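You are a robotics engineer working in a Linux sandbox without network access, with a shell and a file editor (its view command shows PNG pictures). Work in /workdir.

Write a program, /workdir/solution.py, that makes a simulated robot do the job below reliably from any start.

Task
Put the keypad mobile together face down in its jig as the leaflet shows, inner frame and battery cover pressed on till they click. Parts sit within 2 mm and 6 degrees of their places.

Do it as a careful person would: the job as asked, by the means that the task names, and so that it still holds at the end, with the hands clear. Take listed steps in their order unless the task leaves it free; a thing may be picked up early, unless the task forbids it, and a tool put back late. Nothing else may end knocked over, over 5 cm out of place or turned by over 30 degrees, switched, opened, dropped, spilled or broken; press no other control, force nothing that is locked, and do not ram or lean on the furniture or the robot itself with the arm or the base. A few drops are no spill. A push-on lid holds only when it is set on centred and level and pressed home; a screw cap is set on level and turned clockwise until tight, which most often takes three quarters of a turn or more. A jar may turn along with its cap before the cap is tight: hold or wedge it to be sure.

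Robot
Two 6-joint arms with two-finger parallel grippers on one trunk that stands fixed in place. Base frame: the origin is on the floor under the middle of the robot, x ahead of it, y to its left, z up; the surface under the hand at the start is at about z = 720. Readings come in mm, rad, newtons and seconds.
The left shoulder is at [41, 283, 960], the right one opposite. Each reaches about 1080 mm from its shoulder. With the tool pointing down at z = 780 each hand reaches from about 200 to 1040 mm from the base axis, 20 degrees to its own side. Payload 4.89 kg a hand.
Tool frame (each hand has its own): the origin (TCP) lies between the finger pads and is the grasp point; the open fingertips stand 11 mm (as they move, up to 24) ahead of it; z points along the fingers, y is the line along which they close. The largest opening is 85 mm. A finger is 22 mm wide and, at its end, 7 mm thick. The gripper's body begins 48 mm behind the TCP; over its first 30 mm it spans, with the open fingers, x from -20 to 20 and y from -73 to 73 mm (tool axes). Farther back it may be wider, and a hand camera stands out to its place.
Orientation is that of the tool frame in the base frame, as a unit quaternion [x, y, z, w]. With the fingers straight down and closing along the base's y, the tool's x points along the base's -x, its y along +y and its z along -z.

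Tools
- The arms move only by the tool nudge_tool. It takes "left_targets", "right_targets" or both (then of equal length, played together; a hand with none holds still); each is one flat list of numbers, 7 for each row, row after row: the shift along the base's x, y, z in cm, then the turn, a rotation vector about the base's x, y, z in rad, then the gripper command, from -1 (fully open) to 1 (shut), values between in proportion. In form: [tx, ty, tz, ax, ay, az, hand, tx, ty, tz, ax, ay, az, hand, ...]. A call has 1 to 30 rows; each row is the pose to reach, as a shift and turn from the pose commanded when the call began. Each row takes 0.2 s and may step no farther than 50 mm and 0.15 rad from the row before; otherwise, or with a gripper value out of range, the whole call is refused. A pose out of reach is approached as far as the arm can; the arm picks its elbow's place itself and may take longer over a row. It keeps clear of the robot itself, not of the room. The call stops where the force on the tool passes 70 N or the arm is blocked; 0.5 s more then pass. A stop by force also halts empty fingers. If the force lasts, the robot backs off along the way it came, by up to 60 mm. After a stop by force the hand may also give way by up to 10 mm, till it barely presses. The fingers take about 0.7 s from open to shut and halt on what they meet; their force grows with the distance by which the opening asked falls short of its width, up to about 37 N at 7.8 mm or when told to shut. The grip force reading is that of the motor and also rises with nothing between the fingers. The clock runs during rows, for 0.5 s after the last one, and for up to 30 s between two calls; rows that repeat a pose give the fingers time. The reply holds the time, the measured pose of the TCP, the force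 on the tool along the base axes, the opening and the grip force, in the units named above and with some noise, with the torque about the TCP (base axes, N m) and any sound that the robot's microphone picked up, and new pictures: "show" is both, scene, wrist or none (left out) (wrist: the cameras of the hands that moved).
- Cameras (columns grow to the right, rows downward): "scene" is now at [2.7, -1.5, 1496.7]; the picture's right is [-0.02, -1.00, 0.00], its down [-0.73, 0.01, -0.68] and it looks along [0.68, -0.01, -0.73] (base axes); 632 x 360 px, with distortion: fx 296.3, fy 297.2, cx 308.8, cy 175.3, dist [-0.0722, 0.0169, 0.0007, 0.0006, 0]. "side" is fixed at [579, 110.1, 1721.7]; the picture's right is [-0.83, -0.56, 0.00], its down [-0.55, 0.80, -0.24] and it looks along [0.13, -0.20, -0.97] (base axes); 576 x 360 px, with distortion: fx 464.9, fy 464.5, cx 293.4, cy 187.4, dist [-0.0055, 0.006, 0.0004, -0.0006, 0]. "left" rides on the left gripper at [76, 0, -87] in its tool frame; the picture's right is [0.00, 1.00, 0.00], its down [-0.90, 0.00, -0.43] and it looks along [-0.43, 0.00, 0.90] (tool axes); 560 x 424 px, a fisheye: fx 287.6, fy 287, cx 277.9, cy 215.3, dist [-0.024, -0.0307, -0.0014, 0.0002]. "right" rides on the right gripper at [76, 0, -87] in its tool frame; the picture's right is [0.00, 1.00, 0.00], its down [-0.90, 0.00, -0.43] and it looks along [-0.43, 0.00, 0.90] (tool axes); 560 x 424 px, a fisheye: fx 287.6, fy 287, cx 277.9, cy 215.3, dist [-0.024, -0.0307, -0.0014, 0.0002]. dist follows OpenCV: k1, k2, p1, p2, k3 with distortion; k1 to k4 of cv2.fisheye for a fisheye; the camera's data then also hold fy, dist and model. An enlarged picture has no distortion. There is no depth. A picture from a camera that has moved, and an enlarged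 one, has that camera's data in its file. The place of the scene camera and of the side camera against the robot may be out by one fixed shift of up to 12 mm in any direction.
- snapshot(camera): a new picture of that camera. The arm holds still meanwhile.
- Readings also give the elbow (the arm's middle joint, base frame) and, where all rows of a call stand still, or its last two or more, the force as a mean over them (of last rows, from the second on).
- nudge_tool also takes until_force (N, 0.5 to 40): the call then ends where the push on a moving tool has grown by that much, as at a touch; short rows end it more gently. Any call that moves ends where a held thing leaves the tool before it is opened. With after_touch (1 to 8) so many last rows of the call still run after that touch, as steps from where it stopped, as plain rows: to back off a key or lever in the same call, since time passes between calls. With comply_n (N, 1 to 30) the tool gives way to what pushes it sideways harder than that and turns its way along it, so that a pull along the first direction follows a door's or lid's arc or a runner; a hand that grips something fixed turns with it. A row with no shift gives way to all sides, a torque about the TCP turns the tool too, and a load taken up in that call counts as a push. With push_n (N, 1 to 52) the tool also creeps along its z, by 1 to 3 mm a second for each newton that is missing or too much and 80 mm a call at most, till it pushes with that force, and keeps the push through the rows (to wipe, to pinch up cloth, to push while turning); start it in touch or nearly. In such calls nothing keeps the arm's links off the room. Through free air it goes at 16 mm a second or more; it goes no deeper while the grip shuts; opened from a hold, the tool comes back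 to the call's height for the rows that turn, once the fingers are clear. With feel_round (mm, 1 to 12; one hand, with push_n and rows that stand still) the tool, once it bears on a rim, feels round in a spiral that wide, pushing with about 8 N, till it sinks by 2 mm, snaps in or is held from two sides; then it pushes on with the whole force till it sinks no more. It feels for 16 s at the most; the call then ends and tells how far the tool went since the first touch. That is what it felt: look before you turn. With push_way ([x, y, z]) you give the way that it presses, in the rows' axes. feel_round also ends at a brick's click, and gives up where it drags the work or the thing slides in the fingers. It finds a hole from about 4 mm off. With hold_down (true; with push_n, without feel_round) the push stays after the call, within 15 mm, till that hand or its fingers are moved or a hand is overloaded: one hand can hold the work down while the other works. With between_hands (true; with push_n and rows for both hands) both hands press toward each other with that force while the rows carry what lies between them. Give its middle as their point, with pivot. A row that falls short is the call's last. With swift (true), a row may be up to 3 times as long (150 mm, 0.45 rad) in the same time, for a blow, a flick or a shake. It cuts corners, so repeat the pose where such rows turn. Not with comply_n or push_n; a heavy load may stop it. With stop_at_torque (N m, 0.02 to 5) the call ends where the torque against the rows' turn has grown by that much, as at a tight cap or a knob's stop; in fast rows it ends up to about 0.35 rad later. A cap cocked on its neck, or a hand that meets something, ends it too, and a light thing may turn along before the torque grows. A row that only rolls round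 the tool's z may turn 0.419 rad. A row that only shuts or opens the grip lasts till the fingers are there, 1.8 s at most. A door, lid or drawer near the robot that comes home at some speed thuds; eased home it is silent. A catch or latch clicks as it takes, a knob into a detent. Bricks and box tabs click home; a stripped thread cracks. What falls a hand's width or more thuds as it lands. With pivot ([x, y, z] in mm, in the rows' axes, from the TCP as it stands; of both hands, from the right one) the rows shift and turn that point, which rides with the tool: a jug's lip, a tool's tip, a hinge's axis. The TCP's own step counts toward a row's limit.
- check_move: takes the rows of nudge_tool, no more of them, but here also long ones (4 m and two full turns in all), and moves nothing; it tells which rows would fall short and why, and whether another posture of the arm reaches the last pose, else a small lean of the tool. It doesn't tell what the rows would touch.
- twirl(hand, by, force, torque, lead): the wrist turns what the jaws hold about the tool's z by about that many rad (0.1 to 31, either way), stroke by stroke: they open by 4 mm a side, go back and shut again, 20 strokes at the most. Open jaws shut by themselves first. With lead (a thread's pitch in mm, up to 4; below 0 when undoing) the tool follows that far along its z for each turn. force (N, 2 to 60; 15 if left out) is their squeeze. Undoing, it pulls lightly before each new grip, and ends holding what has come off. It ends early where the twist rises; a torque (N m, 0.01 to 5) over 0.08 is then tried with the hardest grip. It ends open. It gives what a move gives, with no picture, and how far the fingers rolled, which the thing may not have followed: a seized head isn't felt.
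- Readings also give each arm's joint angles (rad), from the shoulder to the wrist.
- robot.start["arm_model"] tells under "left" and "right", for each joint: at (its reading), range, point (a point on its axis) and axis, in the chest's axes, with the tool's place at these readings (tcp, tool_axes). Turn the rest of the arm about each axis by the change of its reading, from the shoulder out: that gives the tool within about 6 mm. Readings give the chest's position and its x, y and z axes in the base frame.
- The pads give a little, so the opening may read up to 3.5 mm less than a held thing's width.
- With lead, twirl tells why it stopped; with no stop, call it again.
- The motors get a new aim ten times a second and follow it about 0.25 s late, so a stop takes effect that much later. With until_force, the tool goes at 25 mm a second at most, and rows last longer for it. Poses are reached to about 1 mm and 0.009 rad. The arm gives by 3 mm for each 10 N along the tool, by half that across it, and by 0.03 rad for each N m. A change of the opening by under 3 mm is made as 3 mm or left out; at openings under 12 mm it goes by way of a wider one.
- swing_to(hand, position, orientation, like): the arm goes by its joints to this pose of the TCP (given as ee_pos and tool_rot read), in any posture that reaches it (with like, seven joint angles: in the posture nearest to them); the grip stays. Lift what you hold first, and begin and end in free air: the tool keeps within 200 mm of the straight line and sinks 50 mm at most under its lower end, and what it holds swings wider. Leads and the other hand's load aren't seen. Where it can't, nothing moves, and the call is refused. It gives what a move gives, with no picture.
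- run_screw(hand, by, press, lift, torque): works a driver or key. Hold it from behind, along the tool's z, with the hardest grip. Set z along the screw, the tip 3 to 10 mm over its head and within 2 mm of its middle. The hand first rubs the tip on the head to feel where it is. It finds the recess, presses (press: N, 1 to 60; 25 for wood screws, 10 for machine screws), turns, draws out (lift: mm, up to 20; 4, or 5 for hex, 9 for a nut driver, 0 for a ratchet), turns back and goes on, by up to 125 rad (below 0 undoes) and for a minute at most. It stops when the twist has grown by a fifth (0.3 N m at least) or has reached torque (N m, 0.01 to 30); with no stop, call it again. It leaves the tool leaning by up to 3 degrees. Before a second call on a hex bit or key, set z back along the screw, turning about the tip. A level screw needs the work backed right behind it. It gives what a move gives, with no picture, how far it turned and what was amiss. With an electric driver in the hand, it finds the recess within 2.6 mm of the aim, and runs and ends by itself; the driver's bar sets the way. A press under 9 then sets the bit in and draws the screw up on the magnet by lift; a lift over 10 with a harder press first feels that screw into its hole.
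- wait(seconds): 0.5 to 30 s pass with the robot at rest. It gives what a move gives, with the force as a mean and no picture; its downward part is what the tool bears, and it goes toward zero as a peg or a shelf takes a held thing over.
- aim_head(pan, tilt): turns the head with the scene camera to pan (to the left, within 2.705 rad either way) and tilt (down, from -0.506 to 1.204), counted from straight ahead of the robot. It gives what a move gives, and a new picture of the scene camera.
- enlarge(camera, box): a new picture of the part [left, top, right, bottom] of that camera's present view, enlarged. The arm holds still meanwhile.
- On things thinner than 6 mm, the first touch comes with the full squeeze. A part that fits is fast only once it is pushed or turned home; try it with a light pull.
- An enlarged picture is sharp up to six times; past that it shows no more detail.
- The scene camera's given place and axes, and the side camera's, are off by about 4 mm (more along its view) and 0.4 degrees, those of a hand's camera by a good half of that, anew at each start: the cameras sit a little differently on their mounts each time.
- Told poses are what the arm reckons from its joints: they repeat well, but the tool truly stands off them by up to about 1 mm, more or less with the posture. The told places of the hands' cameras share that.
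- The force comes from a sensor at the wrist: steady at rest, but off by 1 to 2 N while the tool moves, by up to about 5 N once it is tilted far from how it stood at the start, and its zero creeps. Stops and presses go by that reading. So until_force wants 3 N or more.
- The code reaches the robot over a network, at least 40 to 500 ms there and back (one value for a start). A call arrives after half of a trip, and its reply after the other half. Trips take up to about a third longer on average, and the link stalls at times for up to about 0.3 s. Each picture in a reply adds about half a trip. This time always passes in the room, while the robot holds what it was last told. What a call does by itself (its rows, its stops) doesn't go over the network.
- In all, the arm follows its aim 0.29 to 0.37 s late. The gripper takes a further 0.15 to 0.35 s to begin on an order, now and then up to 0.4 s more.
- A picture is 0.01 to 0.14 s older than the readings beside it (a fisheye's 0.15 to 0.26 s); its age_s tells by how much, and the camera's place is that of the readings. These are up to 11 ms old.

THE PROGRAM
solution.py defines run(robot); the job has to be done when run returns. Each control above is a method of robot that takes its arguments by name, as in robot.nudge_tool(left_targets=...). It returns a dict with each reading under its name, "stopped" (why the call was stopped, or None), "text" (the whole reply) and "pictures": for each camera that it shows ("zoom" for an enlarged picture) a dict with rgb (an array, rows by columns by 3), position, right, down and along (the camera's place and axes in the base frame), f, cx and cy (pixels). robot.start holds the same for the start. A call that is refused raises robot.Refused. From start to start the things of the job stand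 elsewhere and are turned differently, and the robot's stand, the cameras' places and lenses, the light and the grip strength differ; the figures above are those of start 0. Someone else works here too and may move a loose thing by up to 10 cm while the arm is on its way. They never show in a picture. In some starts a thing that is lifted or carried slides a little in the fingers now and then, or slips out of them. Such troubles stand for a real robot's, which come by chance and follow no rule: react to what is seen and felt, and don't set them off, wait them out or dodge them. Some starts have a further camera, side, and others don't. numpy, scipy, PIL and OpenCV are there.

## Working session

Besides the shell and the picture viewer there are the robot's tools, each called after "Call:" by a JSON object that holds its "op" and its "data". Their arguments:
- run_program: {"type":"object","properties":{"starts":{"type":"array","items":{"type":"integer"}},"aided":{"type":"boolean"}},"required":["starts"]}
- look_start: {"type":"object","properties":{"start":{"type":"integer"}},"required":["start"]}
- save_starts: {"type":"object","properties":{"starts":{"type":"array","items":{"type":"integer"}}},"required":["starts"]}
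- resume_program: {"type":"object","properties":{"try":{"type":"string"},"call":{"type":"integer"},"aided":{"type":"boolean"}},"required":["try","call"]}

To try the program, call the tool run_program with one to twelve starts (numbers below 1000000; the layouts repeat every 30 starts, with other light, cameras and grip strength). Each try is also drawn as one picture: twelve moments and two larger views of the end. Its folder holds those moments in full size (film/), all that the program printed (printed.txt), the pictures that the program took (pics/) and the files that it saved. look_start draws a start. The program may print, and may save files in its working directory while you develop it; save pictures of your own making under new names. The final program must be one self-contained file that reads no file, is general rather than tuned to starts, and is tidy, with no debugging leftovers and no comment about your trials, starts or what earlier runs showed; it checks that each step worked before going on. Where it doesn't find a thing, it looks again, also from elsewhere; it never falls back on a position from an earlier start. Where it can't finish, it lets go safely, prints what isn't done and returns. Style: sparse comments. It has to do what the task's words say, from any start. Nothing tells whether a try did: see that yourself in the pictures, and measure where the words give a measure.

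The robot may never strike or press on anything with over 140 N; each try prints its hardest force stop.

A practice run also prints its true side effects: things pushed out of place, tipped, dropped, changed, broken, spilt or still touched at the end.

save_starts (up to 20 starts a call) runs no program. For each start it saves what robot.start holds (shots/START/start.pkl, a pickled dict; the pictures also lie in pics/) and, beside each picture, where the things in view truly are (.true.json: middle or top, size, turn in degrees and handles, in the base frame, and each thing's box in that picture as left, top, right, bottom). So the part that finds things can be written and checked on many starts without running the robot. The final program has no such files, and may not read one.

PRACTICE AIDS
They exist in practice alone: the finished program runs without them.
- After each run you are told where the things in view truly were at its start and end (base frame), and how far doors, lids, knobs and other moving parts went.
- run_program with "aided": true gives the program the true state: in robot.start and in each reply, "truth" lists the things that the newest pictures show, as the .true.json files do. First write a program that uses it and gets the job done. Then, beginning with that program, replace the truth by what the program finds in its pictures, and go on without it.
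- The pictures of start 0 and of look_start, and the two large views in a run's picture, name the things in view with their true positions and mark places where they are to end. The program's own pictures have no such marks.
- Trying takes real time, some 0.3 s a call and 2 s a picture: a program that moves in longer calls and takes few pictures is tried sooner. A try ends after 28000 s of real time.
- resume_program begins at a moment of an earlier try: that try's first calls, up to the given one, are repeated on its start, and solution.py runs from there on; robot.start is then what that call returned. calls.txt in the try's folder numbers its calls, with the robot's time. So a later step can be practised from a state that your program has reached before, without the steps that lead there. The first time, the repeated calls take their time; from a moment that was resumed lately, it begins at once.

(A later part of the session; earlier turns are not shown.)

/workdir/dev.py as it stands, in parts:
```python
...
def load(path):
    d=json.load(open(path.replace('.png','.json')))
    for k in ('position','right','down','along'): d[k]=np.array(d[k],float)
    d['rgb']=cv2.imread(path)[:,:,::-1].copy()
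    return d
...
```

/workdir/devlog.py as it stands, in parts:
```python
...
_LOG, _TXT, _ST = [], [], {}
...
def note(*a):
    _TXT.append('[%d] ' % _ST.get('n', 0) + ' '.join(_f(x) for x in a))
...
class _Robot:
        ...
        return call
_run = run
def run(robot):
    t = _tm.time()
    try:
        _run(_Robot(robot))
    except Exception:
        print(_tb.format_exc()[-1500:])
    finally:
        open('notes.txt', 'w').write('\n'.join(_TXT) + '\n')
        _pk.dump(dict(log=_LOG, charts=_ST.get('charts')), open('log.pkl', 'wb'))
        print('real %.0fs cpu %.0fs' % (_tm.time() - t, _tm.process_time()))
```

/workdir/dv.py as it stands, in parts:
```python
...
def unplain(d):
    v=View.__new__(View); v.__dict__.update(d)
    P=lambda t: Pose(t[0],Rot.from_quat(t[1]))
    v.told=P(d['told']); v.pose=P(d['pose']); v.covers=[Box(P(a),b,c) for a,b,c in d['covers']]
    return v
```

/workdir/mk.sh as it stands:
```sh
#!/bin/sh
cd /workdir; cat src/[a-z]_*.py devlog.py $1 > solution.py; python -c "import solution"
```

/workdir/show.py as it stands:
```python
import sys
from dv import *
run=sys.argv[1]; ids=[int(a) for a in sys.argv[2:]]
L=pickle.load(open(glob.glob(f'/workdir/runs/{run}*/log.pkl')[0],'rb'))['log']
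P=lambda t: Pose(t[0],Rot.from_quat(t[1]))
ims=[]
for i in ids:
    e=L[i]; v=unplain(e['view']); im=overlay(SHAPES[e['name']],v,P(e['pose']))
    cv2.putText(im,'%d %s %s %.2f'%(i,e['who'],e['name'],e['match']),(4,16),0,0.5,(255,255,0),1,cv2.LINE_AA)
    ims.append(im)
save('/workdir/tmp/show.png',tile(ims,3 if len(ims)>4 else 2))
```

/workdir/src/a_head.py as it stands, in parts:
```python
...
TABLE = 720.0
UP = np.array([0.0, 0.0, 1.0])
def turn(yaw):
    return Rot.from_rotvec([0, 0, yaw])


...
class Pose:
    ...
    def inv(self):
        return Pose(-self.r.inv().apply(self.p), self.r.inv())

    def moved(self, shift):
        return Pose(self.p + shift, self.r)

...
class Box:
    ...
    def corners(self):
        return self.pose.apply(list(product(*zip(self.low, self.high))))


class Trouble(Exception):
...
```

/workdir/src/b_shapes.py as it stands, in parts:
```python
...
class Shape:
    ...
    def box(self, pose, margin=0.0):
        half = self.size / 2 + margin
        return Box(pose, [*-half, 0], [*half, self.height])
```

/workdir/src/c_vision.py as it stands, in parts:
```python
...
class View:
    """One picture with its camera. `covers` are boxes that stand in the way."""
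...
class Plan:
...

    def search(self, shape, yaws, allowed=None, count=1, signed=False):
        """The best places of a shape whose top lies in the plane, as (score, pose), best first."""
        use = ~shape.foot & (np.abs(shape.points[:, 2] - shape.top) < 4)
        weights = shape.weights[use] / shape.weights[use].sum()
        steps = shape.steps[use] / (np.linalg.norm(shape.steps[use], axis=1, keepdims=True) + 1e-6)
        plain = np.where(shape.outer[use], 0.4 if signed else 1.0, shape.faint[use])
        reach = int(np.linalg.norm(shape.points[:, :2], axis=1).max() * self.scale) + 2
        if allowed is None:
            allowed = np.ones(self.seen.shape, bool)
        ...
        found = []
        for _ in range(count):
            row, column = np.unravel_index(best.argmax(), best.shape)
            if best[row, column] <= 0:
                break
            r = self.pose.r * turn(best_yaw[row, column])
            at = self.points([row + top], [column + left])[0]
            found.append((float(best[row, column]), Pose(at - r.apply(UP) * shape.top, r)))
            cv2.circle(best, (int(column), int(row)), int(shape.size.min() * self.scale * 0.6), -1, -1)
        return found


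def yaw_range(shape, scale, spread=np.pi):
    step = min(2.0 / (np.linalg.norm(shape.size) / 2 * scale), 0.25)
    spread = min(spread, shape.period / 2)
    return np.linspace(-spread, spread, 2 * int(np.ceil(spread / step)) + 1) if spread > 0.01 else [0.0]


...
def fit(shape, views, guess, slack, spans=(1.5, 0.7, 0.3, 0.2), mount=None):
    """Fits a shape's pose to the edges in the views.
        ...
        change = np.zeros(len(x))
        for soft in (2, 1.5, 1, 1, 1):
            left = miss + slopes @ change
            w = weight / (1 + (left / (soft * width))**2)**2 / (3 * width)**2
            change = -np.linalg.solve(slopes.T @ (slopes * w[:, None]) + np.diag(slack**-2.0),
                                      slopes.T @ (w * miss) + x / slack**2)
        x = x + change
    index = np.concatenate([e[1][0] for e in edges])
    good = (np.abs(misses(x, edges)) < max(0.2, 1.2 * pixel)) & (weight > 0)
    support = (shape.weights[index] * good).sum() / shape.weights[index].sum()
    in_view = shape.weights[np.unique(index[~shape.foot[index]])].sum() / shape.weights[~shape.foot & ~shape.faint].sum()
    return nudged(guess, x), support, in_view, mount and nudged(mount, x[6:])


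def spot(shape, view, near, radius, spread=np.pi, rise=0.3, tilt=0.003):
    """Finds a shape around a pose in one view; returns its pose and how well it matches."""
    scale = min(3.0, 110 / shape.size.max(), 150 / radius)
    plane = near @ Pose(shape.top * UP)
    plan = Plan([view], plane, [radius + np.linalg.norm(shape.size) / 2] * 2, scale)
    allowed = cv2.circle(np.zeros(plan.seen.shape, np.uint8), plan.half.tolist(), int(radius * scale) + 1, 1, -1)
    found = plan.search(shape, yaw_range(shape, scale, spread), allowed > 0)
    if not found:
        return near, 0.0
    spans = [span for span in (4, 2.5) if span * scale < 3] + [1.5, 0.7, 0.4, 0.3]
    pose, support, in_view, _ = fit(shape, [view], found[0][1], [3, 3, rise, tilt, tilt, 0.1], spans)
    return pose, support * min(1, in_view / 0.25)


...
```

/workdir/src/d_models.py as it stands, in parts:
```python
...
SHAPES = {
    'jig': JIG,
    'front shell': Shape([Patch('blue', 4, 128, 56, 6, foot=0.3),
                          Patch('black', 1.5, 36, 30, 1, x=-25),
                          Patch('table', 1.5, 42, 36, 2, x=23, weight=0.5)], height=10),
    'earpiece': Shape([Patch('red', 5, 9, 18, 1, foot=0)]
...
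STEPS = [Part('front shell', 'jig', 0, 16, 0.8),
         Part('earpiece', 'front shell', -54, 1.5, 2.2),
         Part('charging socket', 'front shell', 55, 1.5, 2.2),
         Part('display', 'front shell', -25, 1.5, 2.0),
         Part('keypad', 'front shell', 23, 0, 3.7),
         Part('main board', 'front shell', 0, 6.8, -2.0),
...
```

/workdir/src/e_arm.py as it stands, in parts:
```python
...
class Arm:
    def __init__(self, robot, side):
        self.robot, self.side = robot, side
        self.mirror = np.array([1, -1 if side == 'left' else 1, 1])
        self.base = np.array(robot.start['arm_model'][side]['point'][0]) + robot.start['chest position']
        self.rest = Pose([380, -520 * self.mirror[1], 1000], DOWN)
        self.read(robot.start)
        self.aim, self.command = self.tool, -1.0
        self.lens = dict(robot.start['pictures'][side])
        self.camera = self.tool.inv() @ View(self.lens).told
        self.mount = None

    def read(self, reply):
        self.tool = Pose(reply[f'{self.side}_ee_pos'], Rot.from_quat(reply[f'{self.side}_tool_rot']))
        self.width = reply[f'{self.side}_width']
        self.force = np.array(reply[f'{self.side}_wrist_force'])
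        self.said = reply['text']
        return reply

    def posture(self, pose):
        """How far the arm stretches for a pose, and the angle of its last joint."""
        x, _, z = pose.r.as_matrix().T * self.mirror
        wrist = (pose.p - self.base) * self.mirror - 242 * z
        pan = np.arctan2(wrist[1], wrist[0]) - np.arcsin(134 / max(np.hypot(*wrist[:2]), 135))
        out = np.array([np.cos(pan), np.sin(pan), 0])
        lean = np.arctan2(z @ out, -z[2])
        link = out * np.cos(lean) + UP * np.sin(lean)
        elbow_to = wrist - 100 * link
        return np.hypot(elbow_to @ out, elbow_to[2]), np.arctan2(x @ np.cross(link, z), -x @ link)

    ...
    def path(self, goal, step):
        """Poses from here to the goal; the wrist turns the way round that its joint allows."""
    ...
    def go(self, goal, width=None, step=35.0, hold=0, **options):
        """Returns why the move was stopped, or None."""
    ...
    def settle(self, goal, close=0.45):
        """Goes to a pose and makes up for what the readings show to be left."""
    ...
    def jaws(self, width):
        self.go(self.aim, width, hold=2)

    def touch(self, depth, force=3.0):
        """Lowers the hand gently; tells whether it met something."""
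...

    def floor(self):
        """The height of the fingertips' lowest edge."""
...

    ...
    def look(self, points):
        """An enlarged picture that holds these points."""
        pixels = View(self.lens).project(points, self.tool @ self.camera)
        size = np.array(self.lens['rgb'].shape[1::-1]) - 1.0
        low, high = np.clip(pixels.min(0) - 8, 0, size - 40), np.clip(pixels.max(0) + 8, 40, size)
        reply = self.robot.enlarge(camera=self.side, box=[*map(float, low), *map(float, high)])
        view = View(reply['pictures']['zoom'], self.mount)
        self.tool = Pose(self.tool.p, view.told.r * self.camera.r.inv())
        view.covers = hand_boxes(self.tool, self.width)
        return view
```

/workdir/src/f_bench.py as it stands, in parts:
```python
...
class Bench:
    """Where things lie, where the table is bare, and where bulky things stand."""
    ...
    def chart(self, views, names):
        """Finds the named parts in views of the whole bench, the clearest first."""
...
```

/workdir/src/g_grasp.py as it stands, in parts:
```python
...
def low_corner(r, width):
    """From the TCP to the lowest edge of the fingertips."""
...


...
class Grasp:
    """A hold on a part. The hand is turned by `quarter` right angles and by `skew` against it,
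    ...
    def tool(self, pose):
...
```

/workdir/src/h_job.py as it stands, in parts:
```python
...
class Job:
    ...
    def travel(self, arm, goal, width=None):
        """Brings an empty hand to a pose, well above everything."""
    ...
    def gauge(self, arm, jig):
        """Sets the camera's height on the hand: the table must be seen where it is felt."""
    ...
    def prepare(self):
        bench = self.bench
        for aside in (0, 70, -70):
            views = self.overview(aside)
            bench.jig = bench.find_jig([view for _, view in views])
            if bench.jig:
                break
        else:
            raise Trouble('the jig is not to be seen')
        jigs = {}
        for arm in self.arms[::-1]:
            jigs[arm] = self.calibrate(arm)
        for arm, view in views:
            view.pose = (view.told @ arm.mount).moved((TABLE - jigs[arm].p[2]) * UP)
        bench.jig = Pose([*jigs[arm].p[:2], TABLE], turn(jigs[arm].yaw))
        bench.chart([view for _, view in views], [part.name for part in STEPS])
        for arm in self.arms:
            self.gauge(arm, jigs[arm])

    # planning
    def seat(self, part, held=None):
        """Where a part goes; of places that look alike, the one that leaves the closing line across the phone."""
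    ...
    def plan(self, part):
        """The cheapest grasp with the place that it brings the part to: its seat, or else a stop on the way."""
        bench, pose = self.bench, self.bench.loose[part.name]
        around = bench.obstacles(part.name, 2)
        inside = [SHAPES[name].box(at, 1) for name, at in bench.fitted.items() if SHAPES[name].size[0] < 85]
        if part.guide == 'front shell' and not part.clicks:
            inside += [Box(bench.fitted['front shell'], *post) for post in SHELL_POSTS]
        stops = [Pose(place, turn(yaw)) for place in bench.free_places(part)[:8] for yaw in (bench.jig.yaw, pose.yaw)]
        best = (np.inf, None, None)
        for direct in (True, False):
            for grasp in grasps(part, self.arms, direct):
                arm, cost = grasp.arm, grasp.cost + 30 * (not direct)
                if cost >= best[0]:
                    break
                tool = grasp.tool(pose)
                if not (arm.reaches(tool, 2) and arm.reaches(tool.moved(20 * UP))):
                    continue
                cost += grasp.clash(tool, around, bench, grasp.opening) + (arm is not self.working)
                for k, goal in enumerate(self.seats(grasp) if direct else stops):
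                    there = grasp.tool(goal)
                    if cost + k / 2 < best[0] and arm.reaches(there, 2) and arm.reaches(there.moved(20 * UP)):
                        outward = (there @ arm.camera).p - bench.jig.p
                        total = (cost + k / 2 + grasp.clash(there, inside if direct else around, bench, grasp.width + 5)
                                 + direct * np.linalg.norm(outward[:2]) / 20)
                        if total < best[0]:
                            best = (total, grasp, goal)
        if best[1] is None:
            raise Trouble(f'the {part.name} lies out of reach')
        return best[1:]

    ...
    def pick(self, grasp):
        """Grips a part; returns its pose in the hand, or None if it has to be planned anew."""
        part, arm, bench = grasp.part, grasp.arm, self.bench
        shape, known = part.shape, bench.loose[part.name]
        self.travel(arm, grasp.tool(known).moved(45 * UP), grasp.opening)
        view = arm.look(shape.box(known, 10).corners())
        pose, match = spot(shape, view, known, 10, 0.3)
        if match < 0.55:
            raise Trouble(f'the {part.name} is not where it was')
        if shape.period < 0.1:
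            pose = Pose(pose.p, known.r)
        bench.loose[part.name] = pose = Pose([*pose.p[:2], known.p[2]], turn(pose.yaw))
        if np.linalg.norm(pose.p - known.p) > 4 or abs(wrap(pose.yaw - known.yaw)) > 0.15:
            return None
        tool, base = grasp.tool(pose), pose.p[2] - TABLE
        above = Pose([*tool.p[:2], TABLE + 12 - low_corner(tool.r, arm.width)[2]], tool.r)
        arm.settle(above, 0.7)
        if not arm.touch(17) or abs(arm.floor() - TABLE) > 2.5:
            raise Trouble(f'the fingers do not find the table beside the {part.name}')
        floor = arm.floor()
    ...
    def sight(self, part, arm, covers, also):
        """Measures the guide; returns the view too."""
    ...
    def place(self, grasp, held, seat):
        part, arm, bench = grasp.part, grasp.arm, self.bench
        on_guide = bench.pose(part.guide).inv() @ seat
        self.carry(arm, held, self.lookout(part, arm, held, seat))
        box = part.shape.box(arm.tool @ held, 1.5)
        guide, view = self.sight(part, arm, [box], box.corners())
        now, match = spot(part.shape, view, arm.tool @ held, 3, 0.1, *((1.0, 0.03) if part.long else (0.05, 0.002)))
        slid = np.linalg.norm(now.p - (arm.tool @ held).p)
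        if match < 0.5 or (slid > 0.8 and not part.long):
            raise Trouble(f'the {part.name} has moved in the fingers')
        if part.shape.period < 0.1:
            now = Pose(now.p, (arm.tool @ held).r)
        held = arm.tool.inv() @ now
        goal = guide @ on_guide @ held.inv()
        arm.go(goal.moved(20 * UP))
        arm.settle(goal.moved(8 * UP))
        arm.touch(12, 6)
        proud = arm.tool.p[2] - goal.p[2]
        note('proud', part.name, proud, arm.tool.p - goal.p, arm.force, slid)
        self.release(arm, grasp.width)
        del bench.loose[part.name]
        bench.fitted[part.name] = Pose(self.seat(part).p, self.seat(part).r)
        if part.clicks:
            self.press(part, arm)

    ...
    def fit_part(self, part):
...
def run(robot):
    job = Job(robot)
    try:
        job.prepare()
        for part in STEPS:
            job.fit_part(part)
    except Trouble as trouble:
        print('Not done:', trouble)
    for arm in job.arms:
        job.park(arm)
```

View /workdir/tmp/show.png

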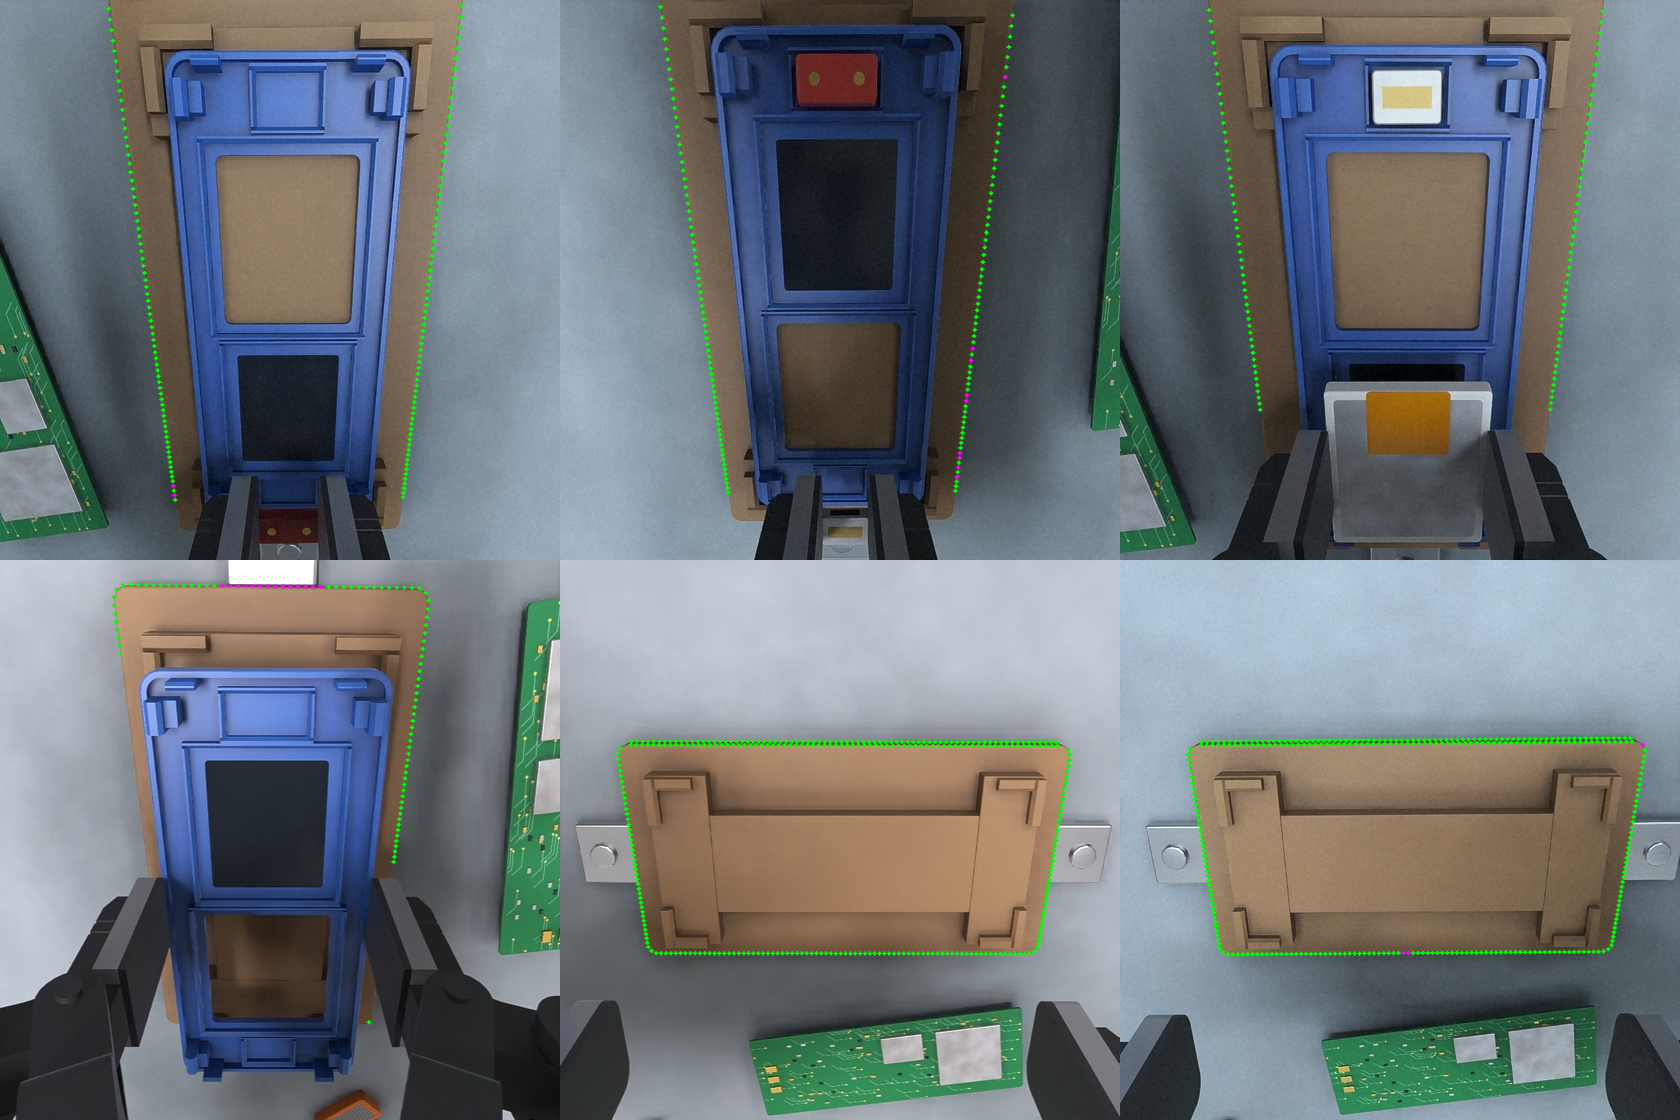

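```bash
cd /workdir && python - <<'EOF'
import re
def sub(path, a, b):
    s=open(path).read(); assert s.count(a)==1,(path,a,s.count(a)); open(path,'w').write(s.replace(a,b))
c='src/c_vision.py'
sub(c,"def search(self, shape, yaws, allowed=None, count=1, signed=False):","def search(self, shape, yaws, allowed=None, count=1, apart=None, signed=False):")
sub(c,"int(shape.size.min() * self.scale * 0.6), -1, -1)","int((apart or shape.size.min() * 0.6) * self.scale) + 1, -1, -1)")
sub(c,"max(0.2, 1.2 * pixel))","max(0.25, 1.2 * pixel))")
sub(c,'''    found = plan.search(shape, yaw_range(shape, scale, spread), allowed > 0)
    if not found:
        return near, 0.0
    spans = [span for span in (4, 2.5) if span * scale < 3] + [1.5, 0.7, 0.4, 0.3]
    pose, support, in_view, _ = fit(shape, [view], found[0][1], [3, 3, rise, tilt, tilt, 0.1], spans)
    return pose, support * min(1, in_view / 0.25)
''','''    found = plan.search(shape, yaw_range(shape, scale, spread), allowed > 0, 3, 1.0)
    spans = [span for span in (4, 2.5) if span * scale < 3 or tilt > 0.1] + [1.5, 0.7, 0.4, 0.3]
    best = near, 0.0
    for guess in [pose for _, pose in found] + [near]:
        pose, support, in_view, _ = fit(shape, [view], guess, [3, 3, rise, tilt, tilt, 0.1], spans)
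        match = support * min(1, in_view / 0.25)
        if match > best[1] + 0.01:
            best = pose, match
    if shape.period < 0.1:
        return Pose(best[0].p, turn(near.yaw - best[0].yaw) * best[0].r), best[1]
    return best
''')
e='src/e_arm.py'
sub(e,'''        self.read(robot.start)
''','''        self.shift = np.zeros(3)
        self.read(robot.start)
''')
sub(e,"Pose(reply[f'{self.side}_ee_pos'], Rot","Pose(reply[f'{self.side}_ee_pos'] + self.shift, Rot")
sub(e,'''    def posture(self, pose):''','''    def rebase(self, shift):
        """Shifts all that this arm tells, so that both arms agree."""
        self.shift = self.shift + shift
        self.base, self.tool, self.aim = self.base + shift, self.tool.moved(shift), self.aim.moved(shift)

    def posture(self, pose):''')
sub(e,"view = View(reply['pictures']['zoom'], self.mount)","""picture = reply['pictures']['zoom']
        view = View({**picture, 'position': picture['position'] + self.shift}, self.mount)""")
h='src/h_job.py'
sub(h,'''        bench.jig = Pose([*jigs[arm].p[:2], TABLE], turn(jigs[arm].yaw))
        bench.chart([view for _, view in views], [part.name for part in STEPS])
        for arm in self.arms:
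            self.gauge(arm, jigs[arm])
''','''        bench.chart([view for _, view in views], [part.name for part in STEPS])
        for arm in self.arms:
            arm.rebase(bench.jig.p - self.gauge(arm, jigs[arm]).p)
''')
sub(h,'''        for arm, view in views:
            view.pose = (view.told @ arm.mount).moved((TABLE - jigs[arm].p[2]) * UP)
''','''        bench.jig = Pose([*np.mean([jig.p[:2] for jig in jigs.values()], 0), TABLE], turn(jigs[arm].yaw))
        for arm, view in views:
            view.pose = (view.told @ arm.mount).moved(bench.jig.p - jigs[arm].p)
''')
sub(h,'''        if shape.period < 0.1:
            pose = Pose(pose.p, known.r)
        bench.loose''','''        bench.loose''')
sub(h,'''        if shape.period < 0.1:
            pose = Pose(pose.p, known.r)
        return''','''        return''')
sub(h,'''        now, match = spot(part.shape, view, arm.tool @ held, 3, 0.1, *((1.0, 0.03) if part.long else (0.05, 0.002)))
        slid = np.linalg.norm(now.p - (arm.tool @ held).p)
        if match < 0.5 or (slid > 0.8 and not part.long):
            raise Trouble(f'the {part.name} has moved in the fingers')
        if part.shape.period < 0.1:
            now = Pose(now.p, (arm.tool @ held).r)
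''','''        if not part.long:
            view = arm.look(part.shape.box(arm.tool @ held, 5).corners())
        now, match = spot(part.shape, view, arm.tool @ held, 5, 0.15, *((1.0, 0.03) if part.long else (0.3, 0.01)))
        slid = np.linalg.norm(now.p - (arm.tool @ held).p)
        if match < 0.5:
            raise Trouble(f'the {part.name} has moved in the fingers')
''')
sub(h,'''        bench.fitted[part.name] = Pose(self.seat(part).p, self.seat(part).r)
''','''        arm.go(arm.aim.moved(25 * UP))
        guide, view = self.sight(part, arm, [part.shape.box(seat, 2)], part.shape.box(seat, 5).corners())
        now, match = spot(part.shape, view, guide @ on_guide, 5, 0.15, 1.0, 0.02)
        note('sits', (guide @ on_guide).inv() @ now)
        bench.fitted[part.name] = guide @ part.seat
''')
s=open('devlog.py').read()
s=s.replace("_run = run\n",'''def _enc(o):
    if isinstance(o, Pose): return ('POSE', o.p, o.r.as_quat())
    if isinstance(o, dict): return {k: _enc(v) for k, v in o.items()}
    return o
def _dec(o):
    if isinstance(o, tuple) and len(o) == 3 and isinstance(o[0], str) and o[0] == 'POSE': return Pose(o[1], Rot.from_quat(o[2]))
    if isinstance(o, dict): return {k: _dec(v) for k, v in o.items()}
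    return o
_fit_part = Job.fit_part
def _fit_part2(self, part):
    _ST.setdefault('states', {})[_ST.get('n', 0)] = dict(step=STEPS.index(part), bench=_enc(self.bench.__dict__), working=self.working and self.working.side,
        arms=[_enc({k: v for k, v in a.__dict__.items() if k != 'robot'}) for a in self.arms])
    note('==', part.name)
    return _fit_part(self, part)
Job.fit_part = _fit_part2
RESUME = None
def _restore(robot, state):
    job = Job.__new__(Job); job.robot = robot; job.bench = Bench(); job.bench.__dict__.update(_dec(state['bench'])); job.arms = []
    for d in state['arms']:
        a = Arm.__new__(Arm); a.__dict__.update(_dec(d)); a.robot = robot; job.arms.append(a)
    job.working = {a.side: a for a in job.arms}.get(state['working'])
    return job
def _resumed(robot):
    import glob
    state = _pk.load(open(glob.glob('/workdir/runs/%s*/log.pkl' % RESUME[0])[0], 'rb'))['states'][RESUME[1]]
    _ST['n'] = RESUME[1]
    job = _restore(robot, state)
    job.prepare = lambda: None
    globals()['Job'] = lambda robot: job
    if len(RESUME) > 2: del STEPS[RESUME[2]:]
    _run(robot)
_run = run
''')
s=s.replace("        _run(_Robot(robot))","        (_resumed if RESUME else _run)(_Robot(robot))")
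s=s.replace("charts=_ST.get('charts'))","charts=_ST.get('charts'), states=_ST.get('states'))")
open('devlog.py','w').write(s)
sub(h,'''        for part in STEPS:
            job.fit_part(part)''','''        for part in STEPS:
            if part.name not in job.bench.fitted:
                job.fit_part(part)''')
EOF
./mk.sh && cat > tmp/z3.py <<'EOF'
import sys; sys.path.insert(0,'/workdir')
from dv import *
np.set_printoptions(precision=2, suppress=True, linewidth=200)
L=pickle.load(open(glob.glob(f'/workdir/runs/010*/log.pkl')[0],'rb'))['log']
P=lambda t: Pose(t[0],Rot.from_quat(t[1]))
for i in (16,20,23,24,25):
    e=L[i]; t=time.time(); p,m=spot(SHAPES[e['name']],unplain(e['view']),P(e['near']),*e['args']); print(i,p.p,m,time.time()-t)
EOF
python tmp/z3.py
```

```text
16 [789.59  19.94 735.73] 0.8734177215189873 0.0979459285736084
20 [788.55  20.04 735.6 ] 0.9354838709677419 0.09006500244140625
23 [926.86 144.91 719.24] 0.8492647058823529 0.1868736743927002
24 [789.15  20.17 735.76] 0.8892215568862275 0.08312487602233887
25 [789.26  43.33 757.24] 0.9581818181818181 0.11920809745788574
```

Call:
{"op": "run_program", "data": {"starts": [0]}}

```text
start 0: the program ran to its end; ended at 235 s after 126 calls; force stops 0; side effects: none; picture: runs/011_start0/film.png
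truly, at the start (base frame, mm): blue front shell middle [709.0, -133.0, 725.0], turned 4.0 degrees; red earpiece middle [814.0, 245.0, 722.0], turned -19.0 degrees; silver charging socket middle [533.0, -44.0, 722.0], turned -48.0 degrees; white display middle [928.0, 146.0, 722.0], turned 146.0 degrees; grey keypad middle [911.0, 249.0, 723.0], turned 83.0 degrees; green main board middle [888.0, 41.0, 730.0], turned -82.0 degrees; yellow torch lamp middle [612.0, -190.0, 723.0], turned 129.0 degrees; black phone camera middle [939.0, -180.0, 723.0], turned -93.0 degrees; gold vibration motor middle [936.0, -72.0, 723.0], turned -107.0 degrees; orange ringer middle [827.0, -126.0, 723.0], turned 133.0 degrees; keypad mobile battery middle [787.0, -278.0, 723.0], turned 12.0 degrees; grey inner frame middle [671.0, 188.0, 725.0], turned 8.0 degrees; blue battery cover middle [661.0, 314.0, 724.0], turned -168.0 degrees; return label middle [823.0, 355.0, 795.0], turned -90.0 degrees; brown mailer right inner wall middle [672.0, 417.0, 721.0], turned to 0.0 degrees (shut 90.0, open 0.0); brown mailer right wall top middle [672.0, 449.0, 721.0], turned to 0.0 degrees (shut 90.0, open 0.0)
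truly, at the end (base frame, mm): blue front shell middle [790.0, 20.0, 741.0], turned -90.0 degrees; red earpiece middle [791.0, 73.0, 740.0], turned -90.0 degrees; silver charging socket middle [526.0, -53.0, 722.0], turned -57.0 degrees; white display middle [928.0, 146.0, 722.0], turned 146.0 degrees; grey keypad middle [911.0, 249.0, 723.0], turned 83.0 degrees; green main board middle [888.0, 41.0, 730.0], turned -82.0 degrees; yellow torch lamp middle [612.0, -190.0, 723.0], turned 129.0 degrees; black phone camera middle [939.0, -180.0, 723.0], turned -93.0 degrees; gold vibration motor middle [936.0, -72.0, 723.0], turned -107.0 degrees; orange ringer middle [827.0, -126.0, 723.0], turned 133.0 degrees; keypad mobile battery middle [787.0, -278.0, 723.0], turned 12.0 degrees; grey inner frame middle [671.0, 188.0, 725.0], turned 8.0 degrees; blue battery cover middle [661.0, 314.0, 724.0], turned -168.0 degrees; brown mailer right front ear middle [587.0, 490.0, 721.0], turned to -0.0 degrees (shut 90.0, open 0.0); brown mailer front wall middle [586.0, 610.0, 721.0], turned to 0.0 degrees (shut 90.0, open 0.0); brown mailer right outer wall middle [672.0, 482.0, 721.0], turned to -0.0 degrees (shut 90.0, open 0.0)
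truly, parts that move: brown mailer right inner wall turns from 90 (shut) to 0 (open) degrees: 0 at the start, 0 to 0 on the way, 0 at the end; brown mailer right wall top turns from 90 (shut) to 0 (open) degrees: 0 at the start, 0 to 0 on the way, 0 at the end; brown mailer right front ear turns from 90 (shut) to 0 (open) degrees: -0 at the start, -0 to -0 on the way, -0 at the end; brown mailer front wall turns from 90 (shut) to 0 (open) degrees: 0 at the start, 0 to 0 on the way, 0 at the end; brown mailer right outer wall turns from 90 (shut) to 0 (open) degrees: -0 at the start, -0 to -0 on the way, -0 at the end
Not done: the fingers missed the charging socket
real 184s cpu 38s
```

```bash
cd /workdir && cat runs/011_start0/notes.txt && ls runs/011_start0/pics | tail -5 && tail -20 runs/011_start0/calls.txt; python show.py 011 $(python -c "
import pickle;n=len(pickle.load(open('runs/011_start0/log.pkl','rb'))['log']);print(*range(n-6,n))")
```

```text
[38] chart 33s missing [] jig [789.87  18.8  720.  ] y-90.1 t0.0
[48] == front shell
[48] plan front shell right True 0 0.00 0.00 0.00
[52]   spot#8 pick front shell [ 708.17 -134.27  720.48] y3.5 t0.1 d [0.52 0.26 0.48] m 0.91
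[58]   spot#9 pick front shell [ 708.33 -134.87  719.75] y3.7 t0.1 d [ 0.16 -0.6   0.01] m 0.69
[62]   spot#10 sight jig [790.36  19.05 720.76] y-90.0 t0.0 d [0.48 0.24 0.76] m 0.87
[62]   spot#11 place front shell [790.68  17.82 757.18] y-90.5 t0.2 d [ 1.14 -1.24  1.02] m 0.91
[65] proud front shell 0.42 [0.19 0.33 0.42] [-0.5 -0.6  1.2] 1.97
[69]   spot#12 sight jig [789.86  19.44 721.89] y-90.1 t0.0 d [-0.02  0.63  1.89] m 0.94
[69]   spot#13 place front shell [790.14  19.63 738.2 ] y-90.3 t0.2 d [0.28 0.2  0.31] m 0.90
[69] sits [-0.2   0.28  0.31] y-0.2 t0.2
[69] == earpiece
[69] plan earpiece left False 1 0.00 0.00 0.00
[74]   spot#14 pick earpiece [813.78 244.26 719.98] y-19.4 t0.0 d [ 0.9   0.46 -0.02] m 1.00
[79]   spot#15 pick earpiece [813.55 244.42 720.17] y-19.2 t0.0 d [-0.23  0.16 -0.  ] m 0.91
[86] plan earpiece left True 2 0.00 -7.50 0.00
[90]   spot#16 pick earpiece [678.81  18.47 720.01] y-90.1 t0.0 d [-1.07 -0.33  0.01] m 1.00
[98]   spot#17 pick earpiece [678.24  18.39 720.21] y-89.9 t0.0 d [-0.57 -0.08 -0.  ] m 0.88
[102]   spot#18 sight front shell [790.17  19.38 736.92] y-90.3 t0.0 d [ 0.31 -0.05 -0.97] m 0.86
[103]   spot#19 place earpiece [789.62  73.38 759.13] y-89.9 t0.0 d [-0.13  0.31  0.02] m 0.96
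[108] proud earpiece 0.99 [ 0.39 -0.37  0.99] [-0.3  0.2  1.4] 0.34
[112]   spot#20 sight front shell [790.12  18.88 737.22] y-90.3 t0.0 d [ 0.26 -0.55 -0.68] m 0.91
[112]   spot#21 place earpiece [790.58  72.66 738.93] y-90.0 t0.3 d [ 0.22 -0.22  0.19] m 0.98
[112] sits [0.22 0.22 0.19] y0.2 t0.2
[112] == charging socket
[112] plan charging socket left True 0 0.00 -7.50 0.00
[116]   spot#22 pick charging socket [533.16 -44.4  719.95] y-48.0 t0.0 d [ 0.29  0.79 -0.05] m 0.92
126_zoom.png
136_zoom.json
136_zoom.png
141_zoom.json
141_zoom.png
107 203.7 s nudge_tool
108 206.5 s nudge_tool
109 208.0 s nudge_tool
110 209.1 s nudge_tool
111 210.0 s nudge_tool
112 210.1 s enlarge
113 211.4 s nudge_tool
114 215.9 s nudge_tool
115 217.2 s nudge_tool
116 217.3 s enlarge
117 218.7 s nudge_tool
118 219.8 s nudge_tool
119 223.2 s nudge_tool
120 224.3 s nudge_tool
121 225.4 s nudge_tool
122 226.5 s nudge_tool
123 228.3 s nudge_tool
124 229.6 s nudge_tool
125 233.9 s nudge_tool
126 234.8 s nudge_tool
```

View /workdir/tmp/show.png

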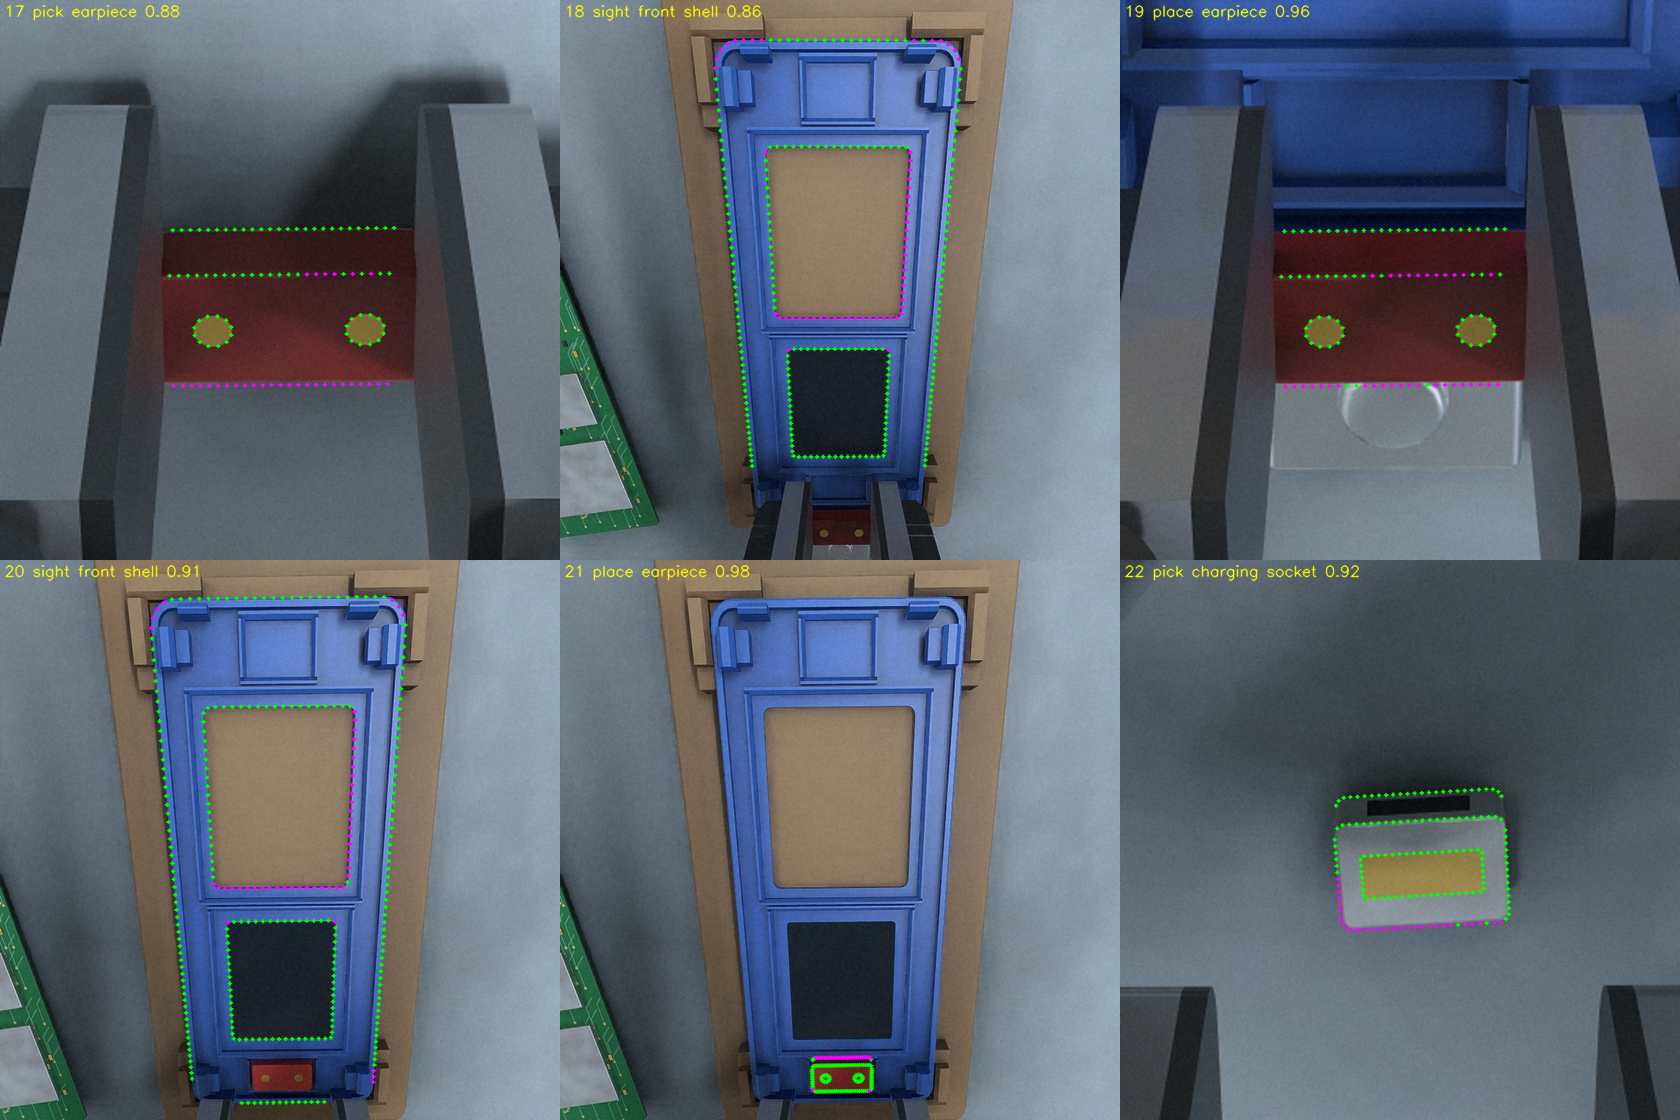

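```bash
cd /workdir && ls runs/011_start0/film runs/011_start0/pics; cat > tmp/r1.py <<'EOF'
import pickle, numpy as np
def run(robot):
    s=robot.start
    print(s['text'][:1500])
    r=robot.enlarge(camera='left',box=[180,130,380,330])
    r=robot.wait(seconds=0.5)
    print(r['text'])
EOF
cp tmp/r1.py solution.py
```

```text
runs/011_start0/film:
00_0s.png
01_11s.png
02_31s.png
03_44s.png
04_61s.png
05_102s.png
06_120s.png
07_134s.png
08_163s.png
09_182s.png
10_216s.png
11_235s.png

runs/011_start0/pics:
000_left.json
000_left.png
000_right.json
000_right.png
000_scene.json
000_scene.png
000_side.json
000_side.png
003_zoom.json
003_zoom.png
007_zoom.json
007_zoom.png
012_zoom.json
012_zoom.png
016_zoom.json
016_zoom.png
020_zoom.json
020_zoom.png
024_zoom.json
024_zoom.png
027_zoom.json
027_zoom.png
031_zoom.json
031_zoom.png
037_zoom.json
037_zoom.png
041_zoom.json
041_zoom.png
044_zoom.json
044_zoom.png
048_zoom.json
048_zoom.png
067_zoom.json
067_zoom.png
074_zoom.json
074_zoom.png
079_zoom.json
079_zoom.png
087_zoom.json
087_zoom.png
093_zoom.json
093_zoom.png
099_zoom.json
099_zoom.png
112_zoom.json
112_zoom.png
121_zoom.json
121_zoom.png
125_zoom.json
125_zoom.png
126_zoom.json
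126_zoom.png
136_zoom.json
136_zoom.png
141_zoom.json
141_zoom.png
```

Call:
{"op": "resume_program", "data": {"try": "011_start0", "call": 122}}

```text
start 0: the program ran to its end; ended at 228 s after 2 calls; force stops 0; side effects: none; picture: runs/012_start0/film.png
truly, at the start (base frame, mm): blue front shell middle [709.0, -133.0, 725.0], turned 4.0 degrees; red earpiece middle [814.0, 245.0, 722.0], turned -19.0 degrees; silver charging socket middle [533.0, -44.0, 722.0], turned -48.0 degrees; white display middle [928.0, 146.0, 722.0], turned 146.0 degrees; grey keypad middle [911.0, 249.0, 723.0], turned 83.0 degrees; green main board middle [888.0, 41.0, 730.0], turned -82.0 degrees; yellow torch lamp middle [612.0, -190.0, 723.0], turned 129.0 degrees; black phone camera middle [939.0, -180.0, 723.0], turned -93.0 degrees; gold vibration motor middle [936.0, -72.0, 723.0], turned -107.0 degrees; orange ringer middle [827.0, -126.0, 723.0], turned 133.0 degrees; keypad mobile battery middle [787.0, -278.0, 723.0], turned 12.0 degrees; grey inner frame middle [671.0, 188.0, 725.0], turned 8.0 degrees; blue battery cover middle [661.0, 314.0, 724.0], turned -168.0 degrees; return label middle [823.0, 355.0, 795.0], turned -90.0 degrees; brown mailer right inner wall middle [672.0, 417.0, 721.0], turned to 0.0 degrees (shut 90.0, open 0.0); brown mailer right wall top middle [672.0, 449.0, 721.0], turned to 0.0 degrees (shut 90.0, open 0.0)
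truly, at the end (base frame, mm): blue front shell middle [790.0, 20.0, 741.0], turned -90.0 degrees; red earpiece middle [791.0, 73.0, 740.0], turned -90.0 degrees; silver charging socket middle [533.0, -44.0, 722.0], turned -48.0 degrees; white display middle [928.0, 146.0, 722.0], turned 146.0 degrees; grey keypad middle [911.0, 249.0, 723.0], turned 83.0 degrees; green main board middle [888.0, 41.0, 730.0], turned -82.0 degrees; yellow torch lamp middle [612.0, -190.0, 723.0], turned 129.0 degrees; black phone camera middle [939.0, -180.0, 723.0], turned -93.0 degrees; gold vibration motor middle [936.0, -72.0, 723.0], turned -107.0 degrees; orange ringer middle [827.0, -126.0, 723.0], turned 133.0 degrees; keypad mobile battery middle [787.0, -278.0, 723.0], turned 12.0 degrees; grey inner frame middle [671.0, 188.0, 725.0], turned 8.0 degrees; blue battery cover middle [661.0, 314.0, 724.0], turned -168.0 degrees
truly, parts that move: brown mailer right inner wall turns from 90 (shut) to 0 (open) degrees: 0 at the start, 0 to 0 on the way, 0 at the end; brown mailer right wall top turns from 90 (shut) to 0 (open) degrees: 0 at the start, 0 to 0 on the way, 0 at the end; brown mailer right front ear turns from 90 (shut) to 0 (open) degrees: -0 at the start, -0 to -0 on the way, -0 at the end; brown mailer front wall turns from 90 (shut) to 0 (open) degrees: 0 at the start, 0 to 0 on the way, 0 at the end; brown mailer right outer wall turns from 90 (shut) to 0 (open) degrees: -0 at the start, -0 to -0 on the way, -0 at the end
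time_s: 226.5
left_ee_pos: [527.5, -38.1, 746.9]
left_tool_rot: [0.407, 0.914, 0.001, -0.001]
left_wrist_force: [0.7, 0.5, 0.1]
left_wrist_torque: [-0.08, 0.11, -0.03]
left_width: 23.2
left_finger_force: 0.0
left_joint angles: [0.571, 0.716, 0.0, 1.693, 2.407, 1.573, -0.267]
left_elbow: [290.9, 264.0, 1281.1]
right_ee_pos: [380.5, -520.0, 999.5]
right_tool_rot: [0.004, 1.0, -0.001, 0.002]
right_wrist_force: [-0.3, -0.4, 0.1]
right_wrist_torque: [0.04, -0.02, 0.01]
right_width: 84.7
right_finger_force: 0.0
right_joint angles: [-0.714, -0.412, 0.0, 2.262, 1.854, 1.569, -0.707]
right_elbow: [-64.1, -303.2, 1349.9]
left joints allow a turn about the tool's z of: [2.793, -3.316]
chest position: [-0.2, 0.0, 959.9]
chest axes: [[1.0, 0.0, 0.0], [0.0, 1.0, 0.0], [0.0, 0.0, 1.0]]
head pan, tilt: [-0.017, 0.82]
time_s: 227.7
left_ee_pos: [527.5, -38.1, 746.8]
left_tool_rot: [0.407, 0.914, 0.001, -0.001]
left_wrist_force: [0.8, 0.4, 0.1]
left_mean force: [0.75, 0.43, 0.21]
left_wrist_torque: [-0.08, 0.11, -0.03]
left_width: 23.2
left_finger_force: 0.1
left_joint angles: [0.571, 0.717, 0.0, 1.693, 2.407, 1.573, -0.267]
left_elbow: [290.9, 262.9, 1281.0]
right_ee_pos: [380.5, -520.0, 999.5]
right_tool_rot: [0.004, 1.0, -0.001, 0.002]
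right_wrist_force: [-0.3, 0.0, 0.1]
right_mean force: [-0.36, -0.18, 0.18]
right_wrist_torque: [-0.02, -0.02, 0.01]
right_width: 84.7
right_finger_force: 0.0
right_joint angles: [-0.714, -0.412, 0.0, 2.262, 1.854, 1.569, -0.707]
right_elbow: [-64.1, -303.2, 1349.9]
chest position: [-0.2, 0.0, 959.9]
chest axes: [[1.0, 0.0, 0.0], [0.0, 1.0, 0.0], [0.0, 0.0, 1.0]]
head pan, tilt: [-0.017, 0.82]
```

```bash
cd /workdir && python - <<'EOF'
s=open('devlog.py').read()
s=s.replace("    job.prepare = lambda: None\n","    if 'experiment' in globals(): return experiment(job)\n    job.prepare = lambda: None\n")
open('devlog.py','w').write(s)
EOF
cat > tmp/x1.py <<'EOF'
RESUME=('011',112)
def experiment(job):
    arm=job.arms[0]; bench=job.bench
    part=STEPS[2]; shape=part.shape
    pose=bench.loose[part.name]
    for shift,hold,slow in [(-7.5,2.6,0),(-7.5,2.2,0),(-7.5,2.6,1),(-5,2.6,0),(0,2.6,0),(0,3.2,0),(0,3.8,0),(-7.5,1.6,0),(7.5,2.6,0),(0,2.2,0)]:
        g=Grasp(part,arm,True,0,0.0,shift,0.0); g.hold=hold
        for k in range(2):
            job.travel(arm,g.tool(pose).moved(30*UP),g.opening)
            view=arm.look(shape.box(pose,22).corners())
            new,m=spot(shape,view,pose,22,0.8)
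            far=np.linalg.norm(new.p-pose.p)>8
            note('moved',new.p-pose.p,np.degrees(new.yaw-pose.yaw))
            pose=Pose([*new.p[:2],TABLE],turn(new.yaw))
            if not far: break
        tool=g.tool(pose)
        arm.go(tool.moved(5*UP))
        arm.touch(10); floor=arm.floor()
        arm.settle(Pose([*tool.p[:2], floor + hold - low_corner(tool.r, g.width - 2)[2]], tool.r),0.3)
        h=arm.tool.p[2]-24.95-floor
        if slow:
            for w in (19,16,13): arm.jaws(w)
        arm.jaws(0)
        w=arm.width
        v=arm.look(shape.box(pose,5).corners()); now,m=spot(shape,v,pose,5,0.3,0.5,0.1)
        arm.go(arm.aim.moved(4*UP),hold=3)
        v=arm.look(shape.box(pose,5).corners()); now,m=spot(shape,v,pose.moved(4*UP),5,0.3,0.5,0.1)
        note('TEST',shift,hold,slow,'h',h,'floor',floor,'w',w,arm.width)
        arm.go(arm.aim.moved(-3.6*UP)); arm.jaws(g.opening)
EOF
./mk.sh tmp/x1.py
```

```text
(no output)
```

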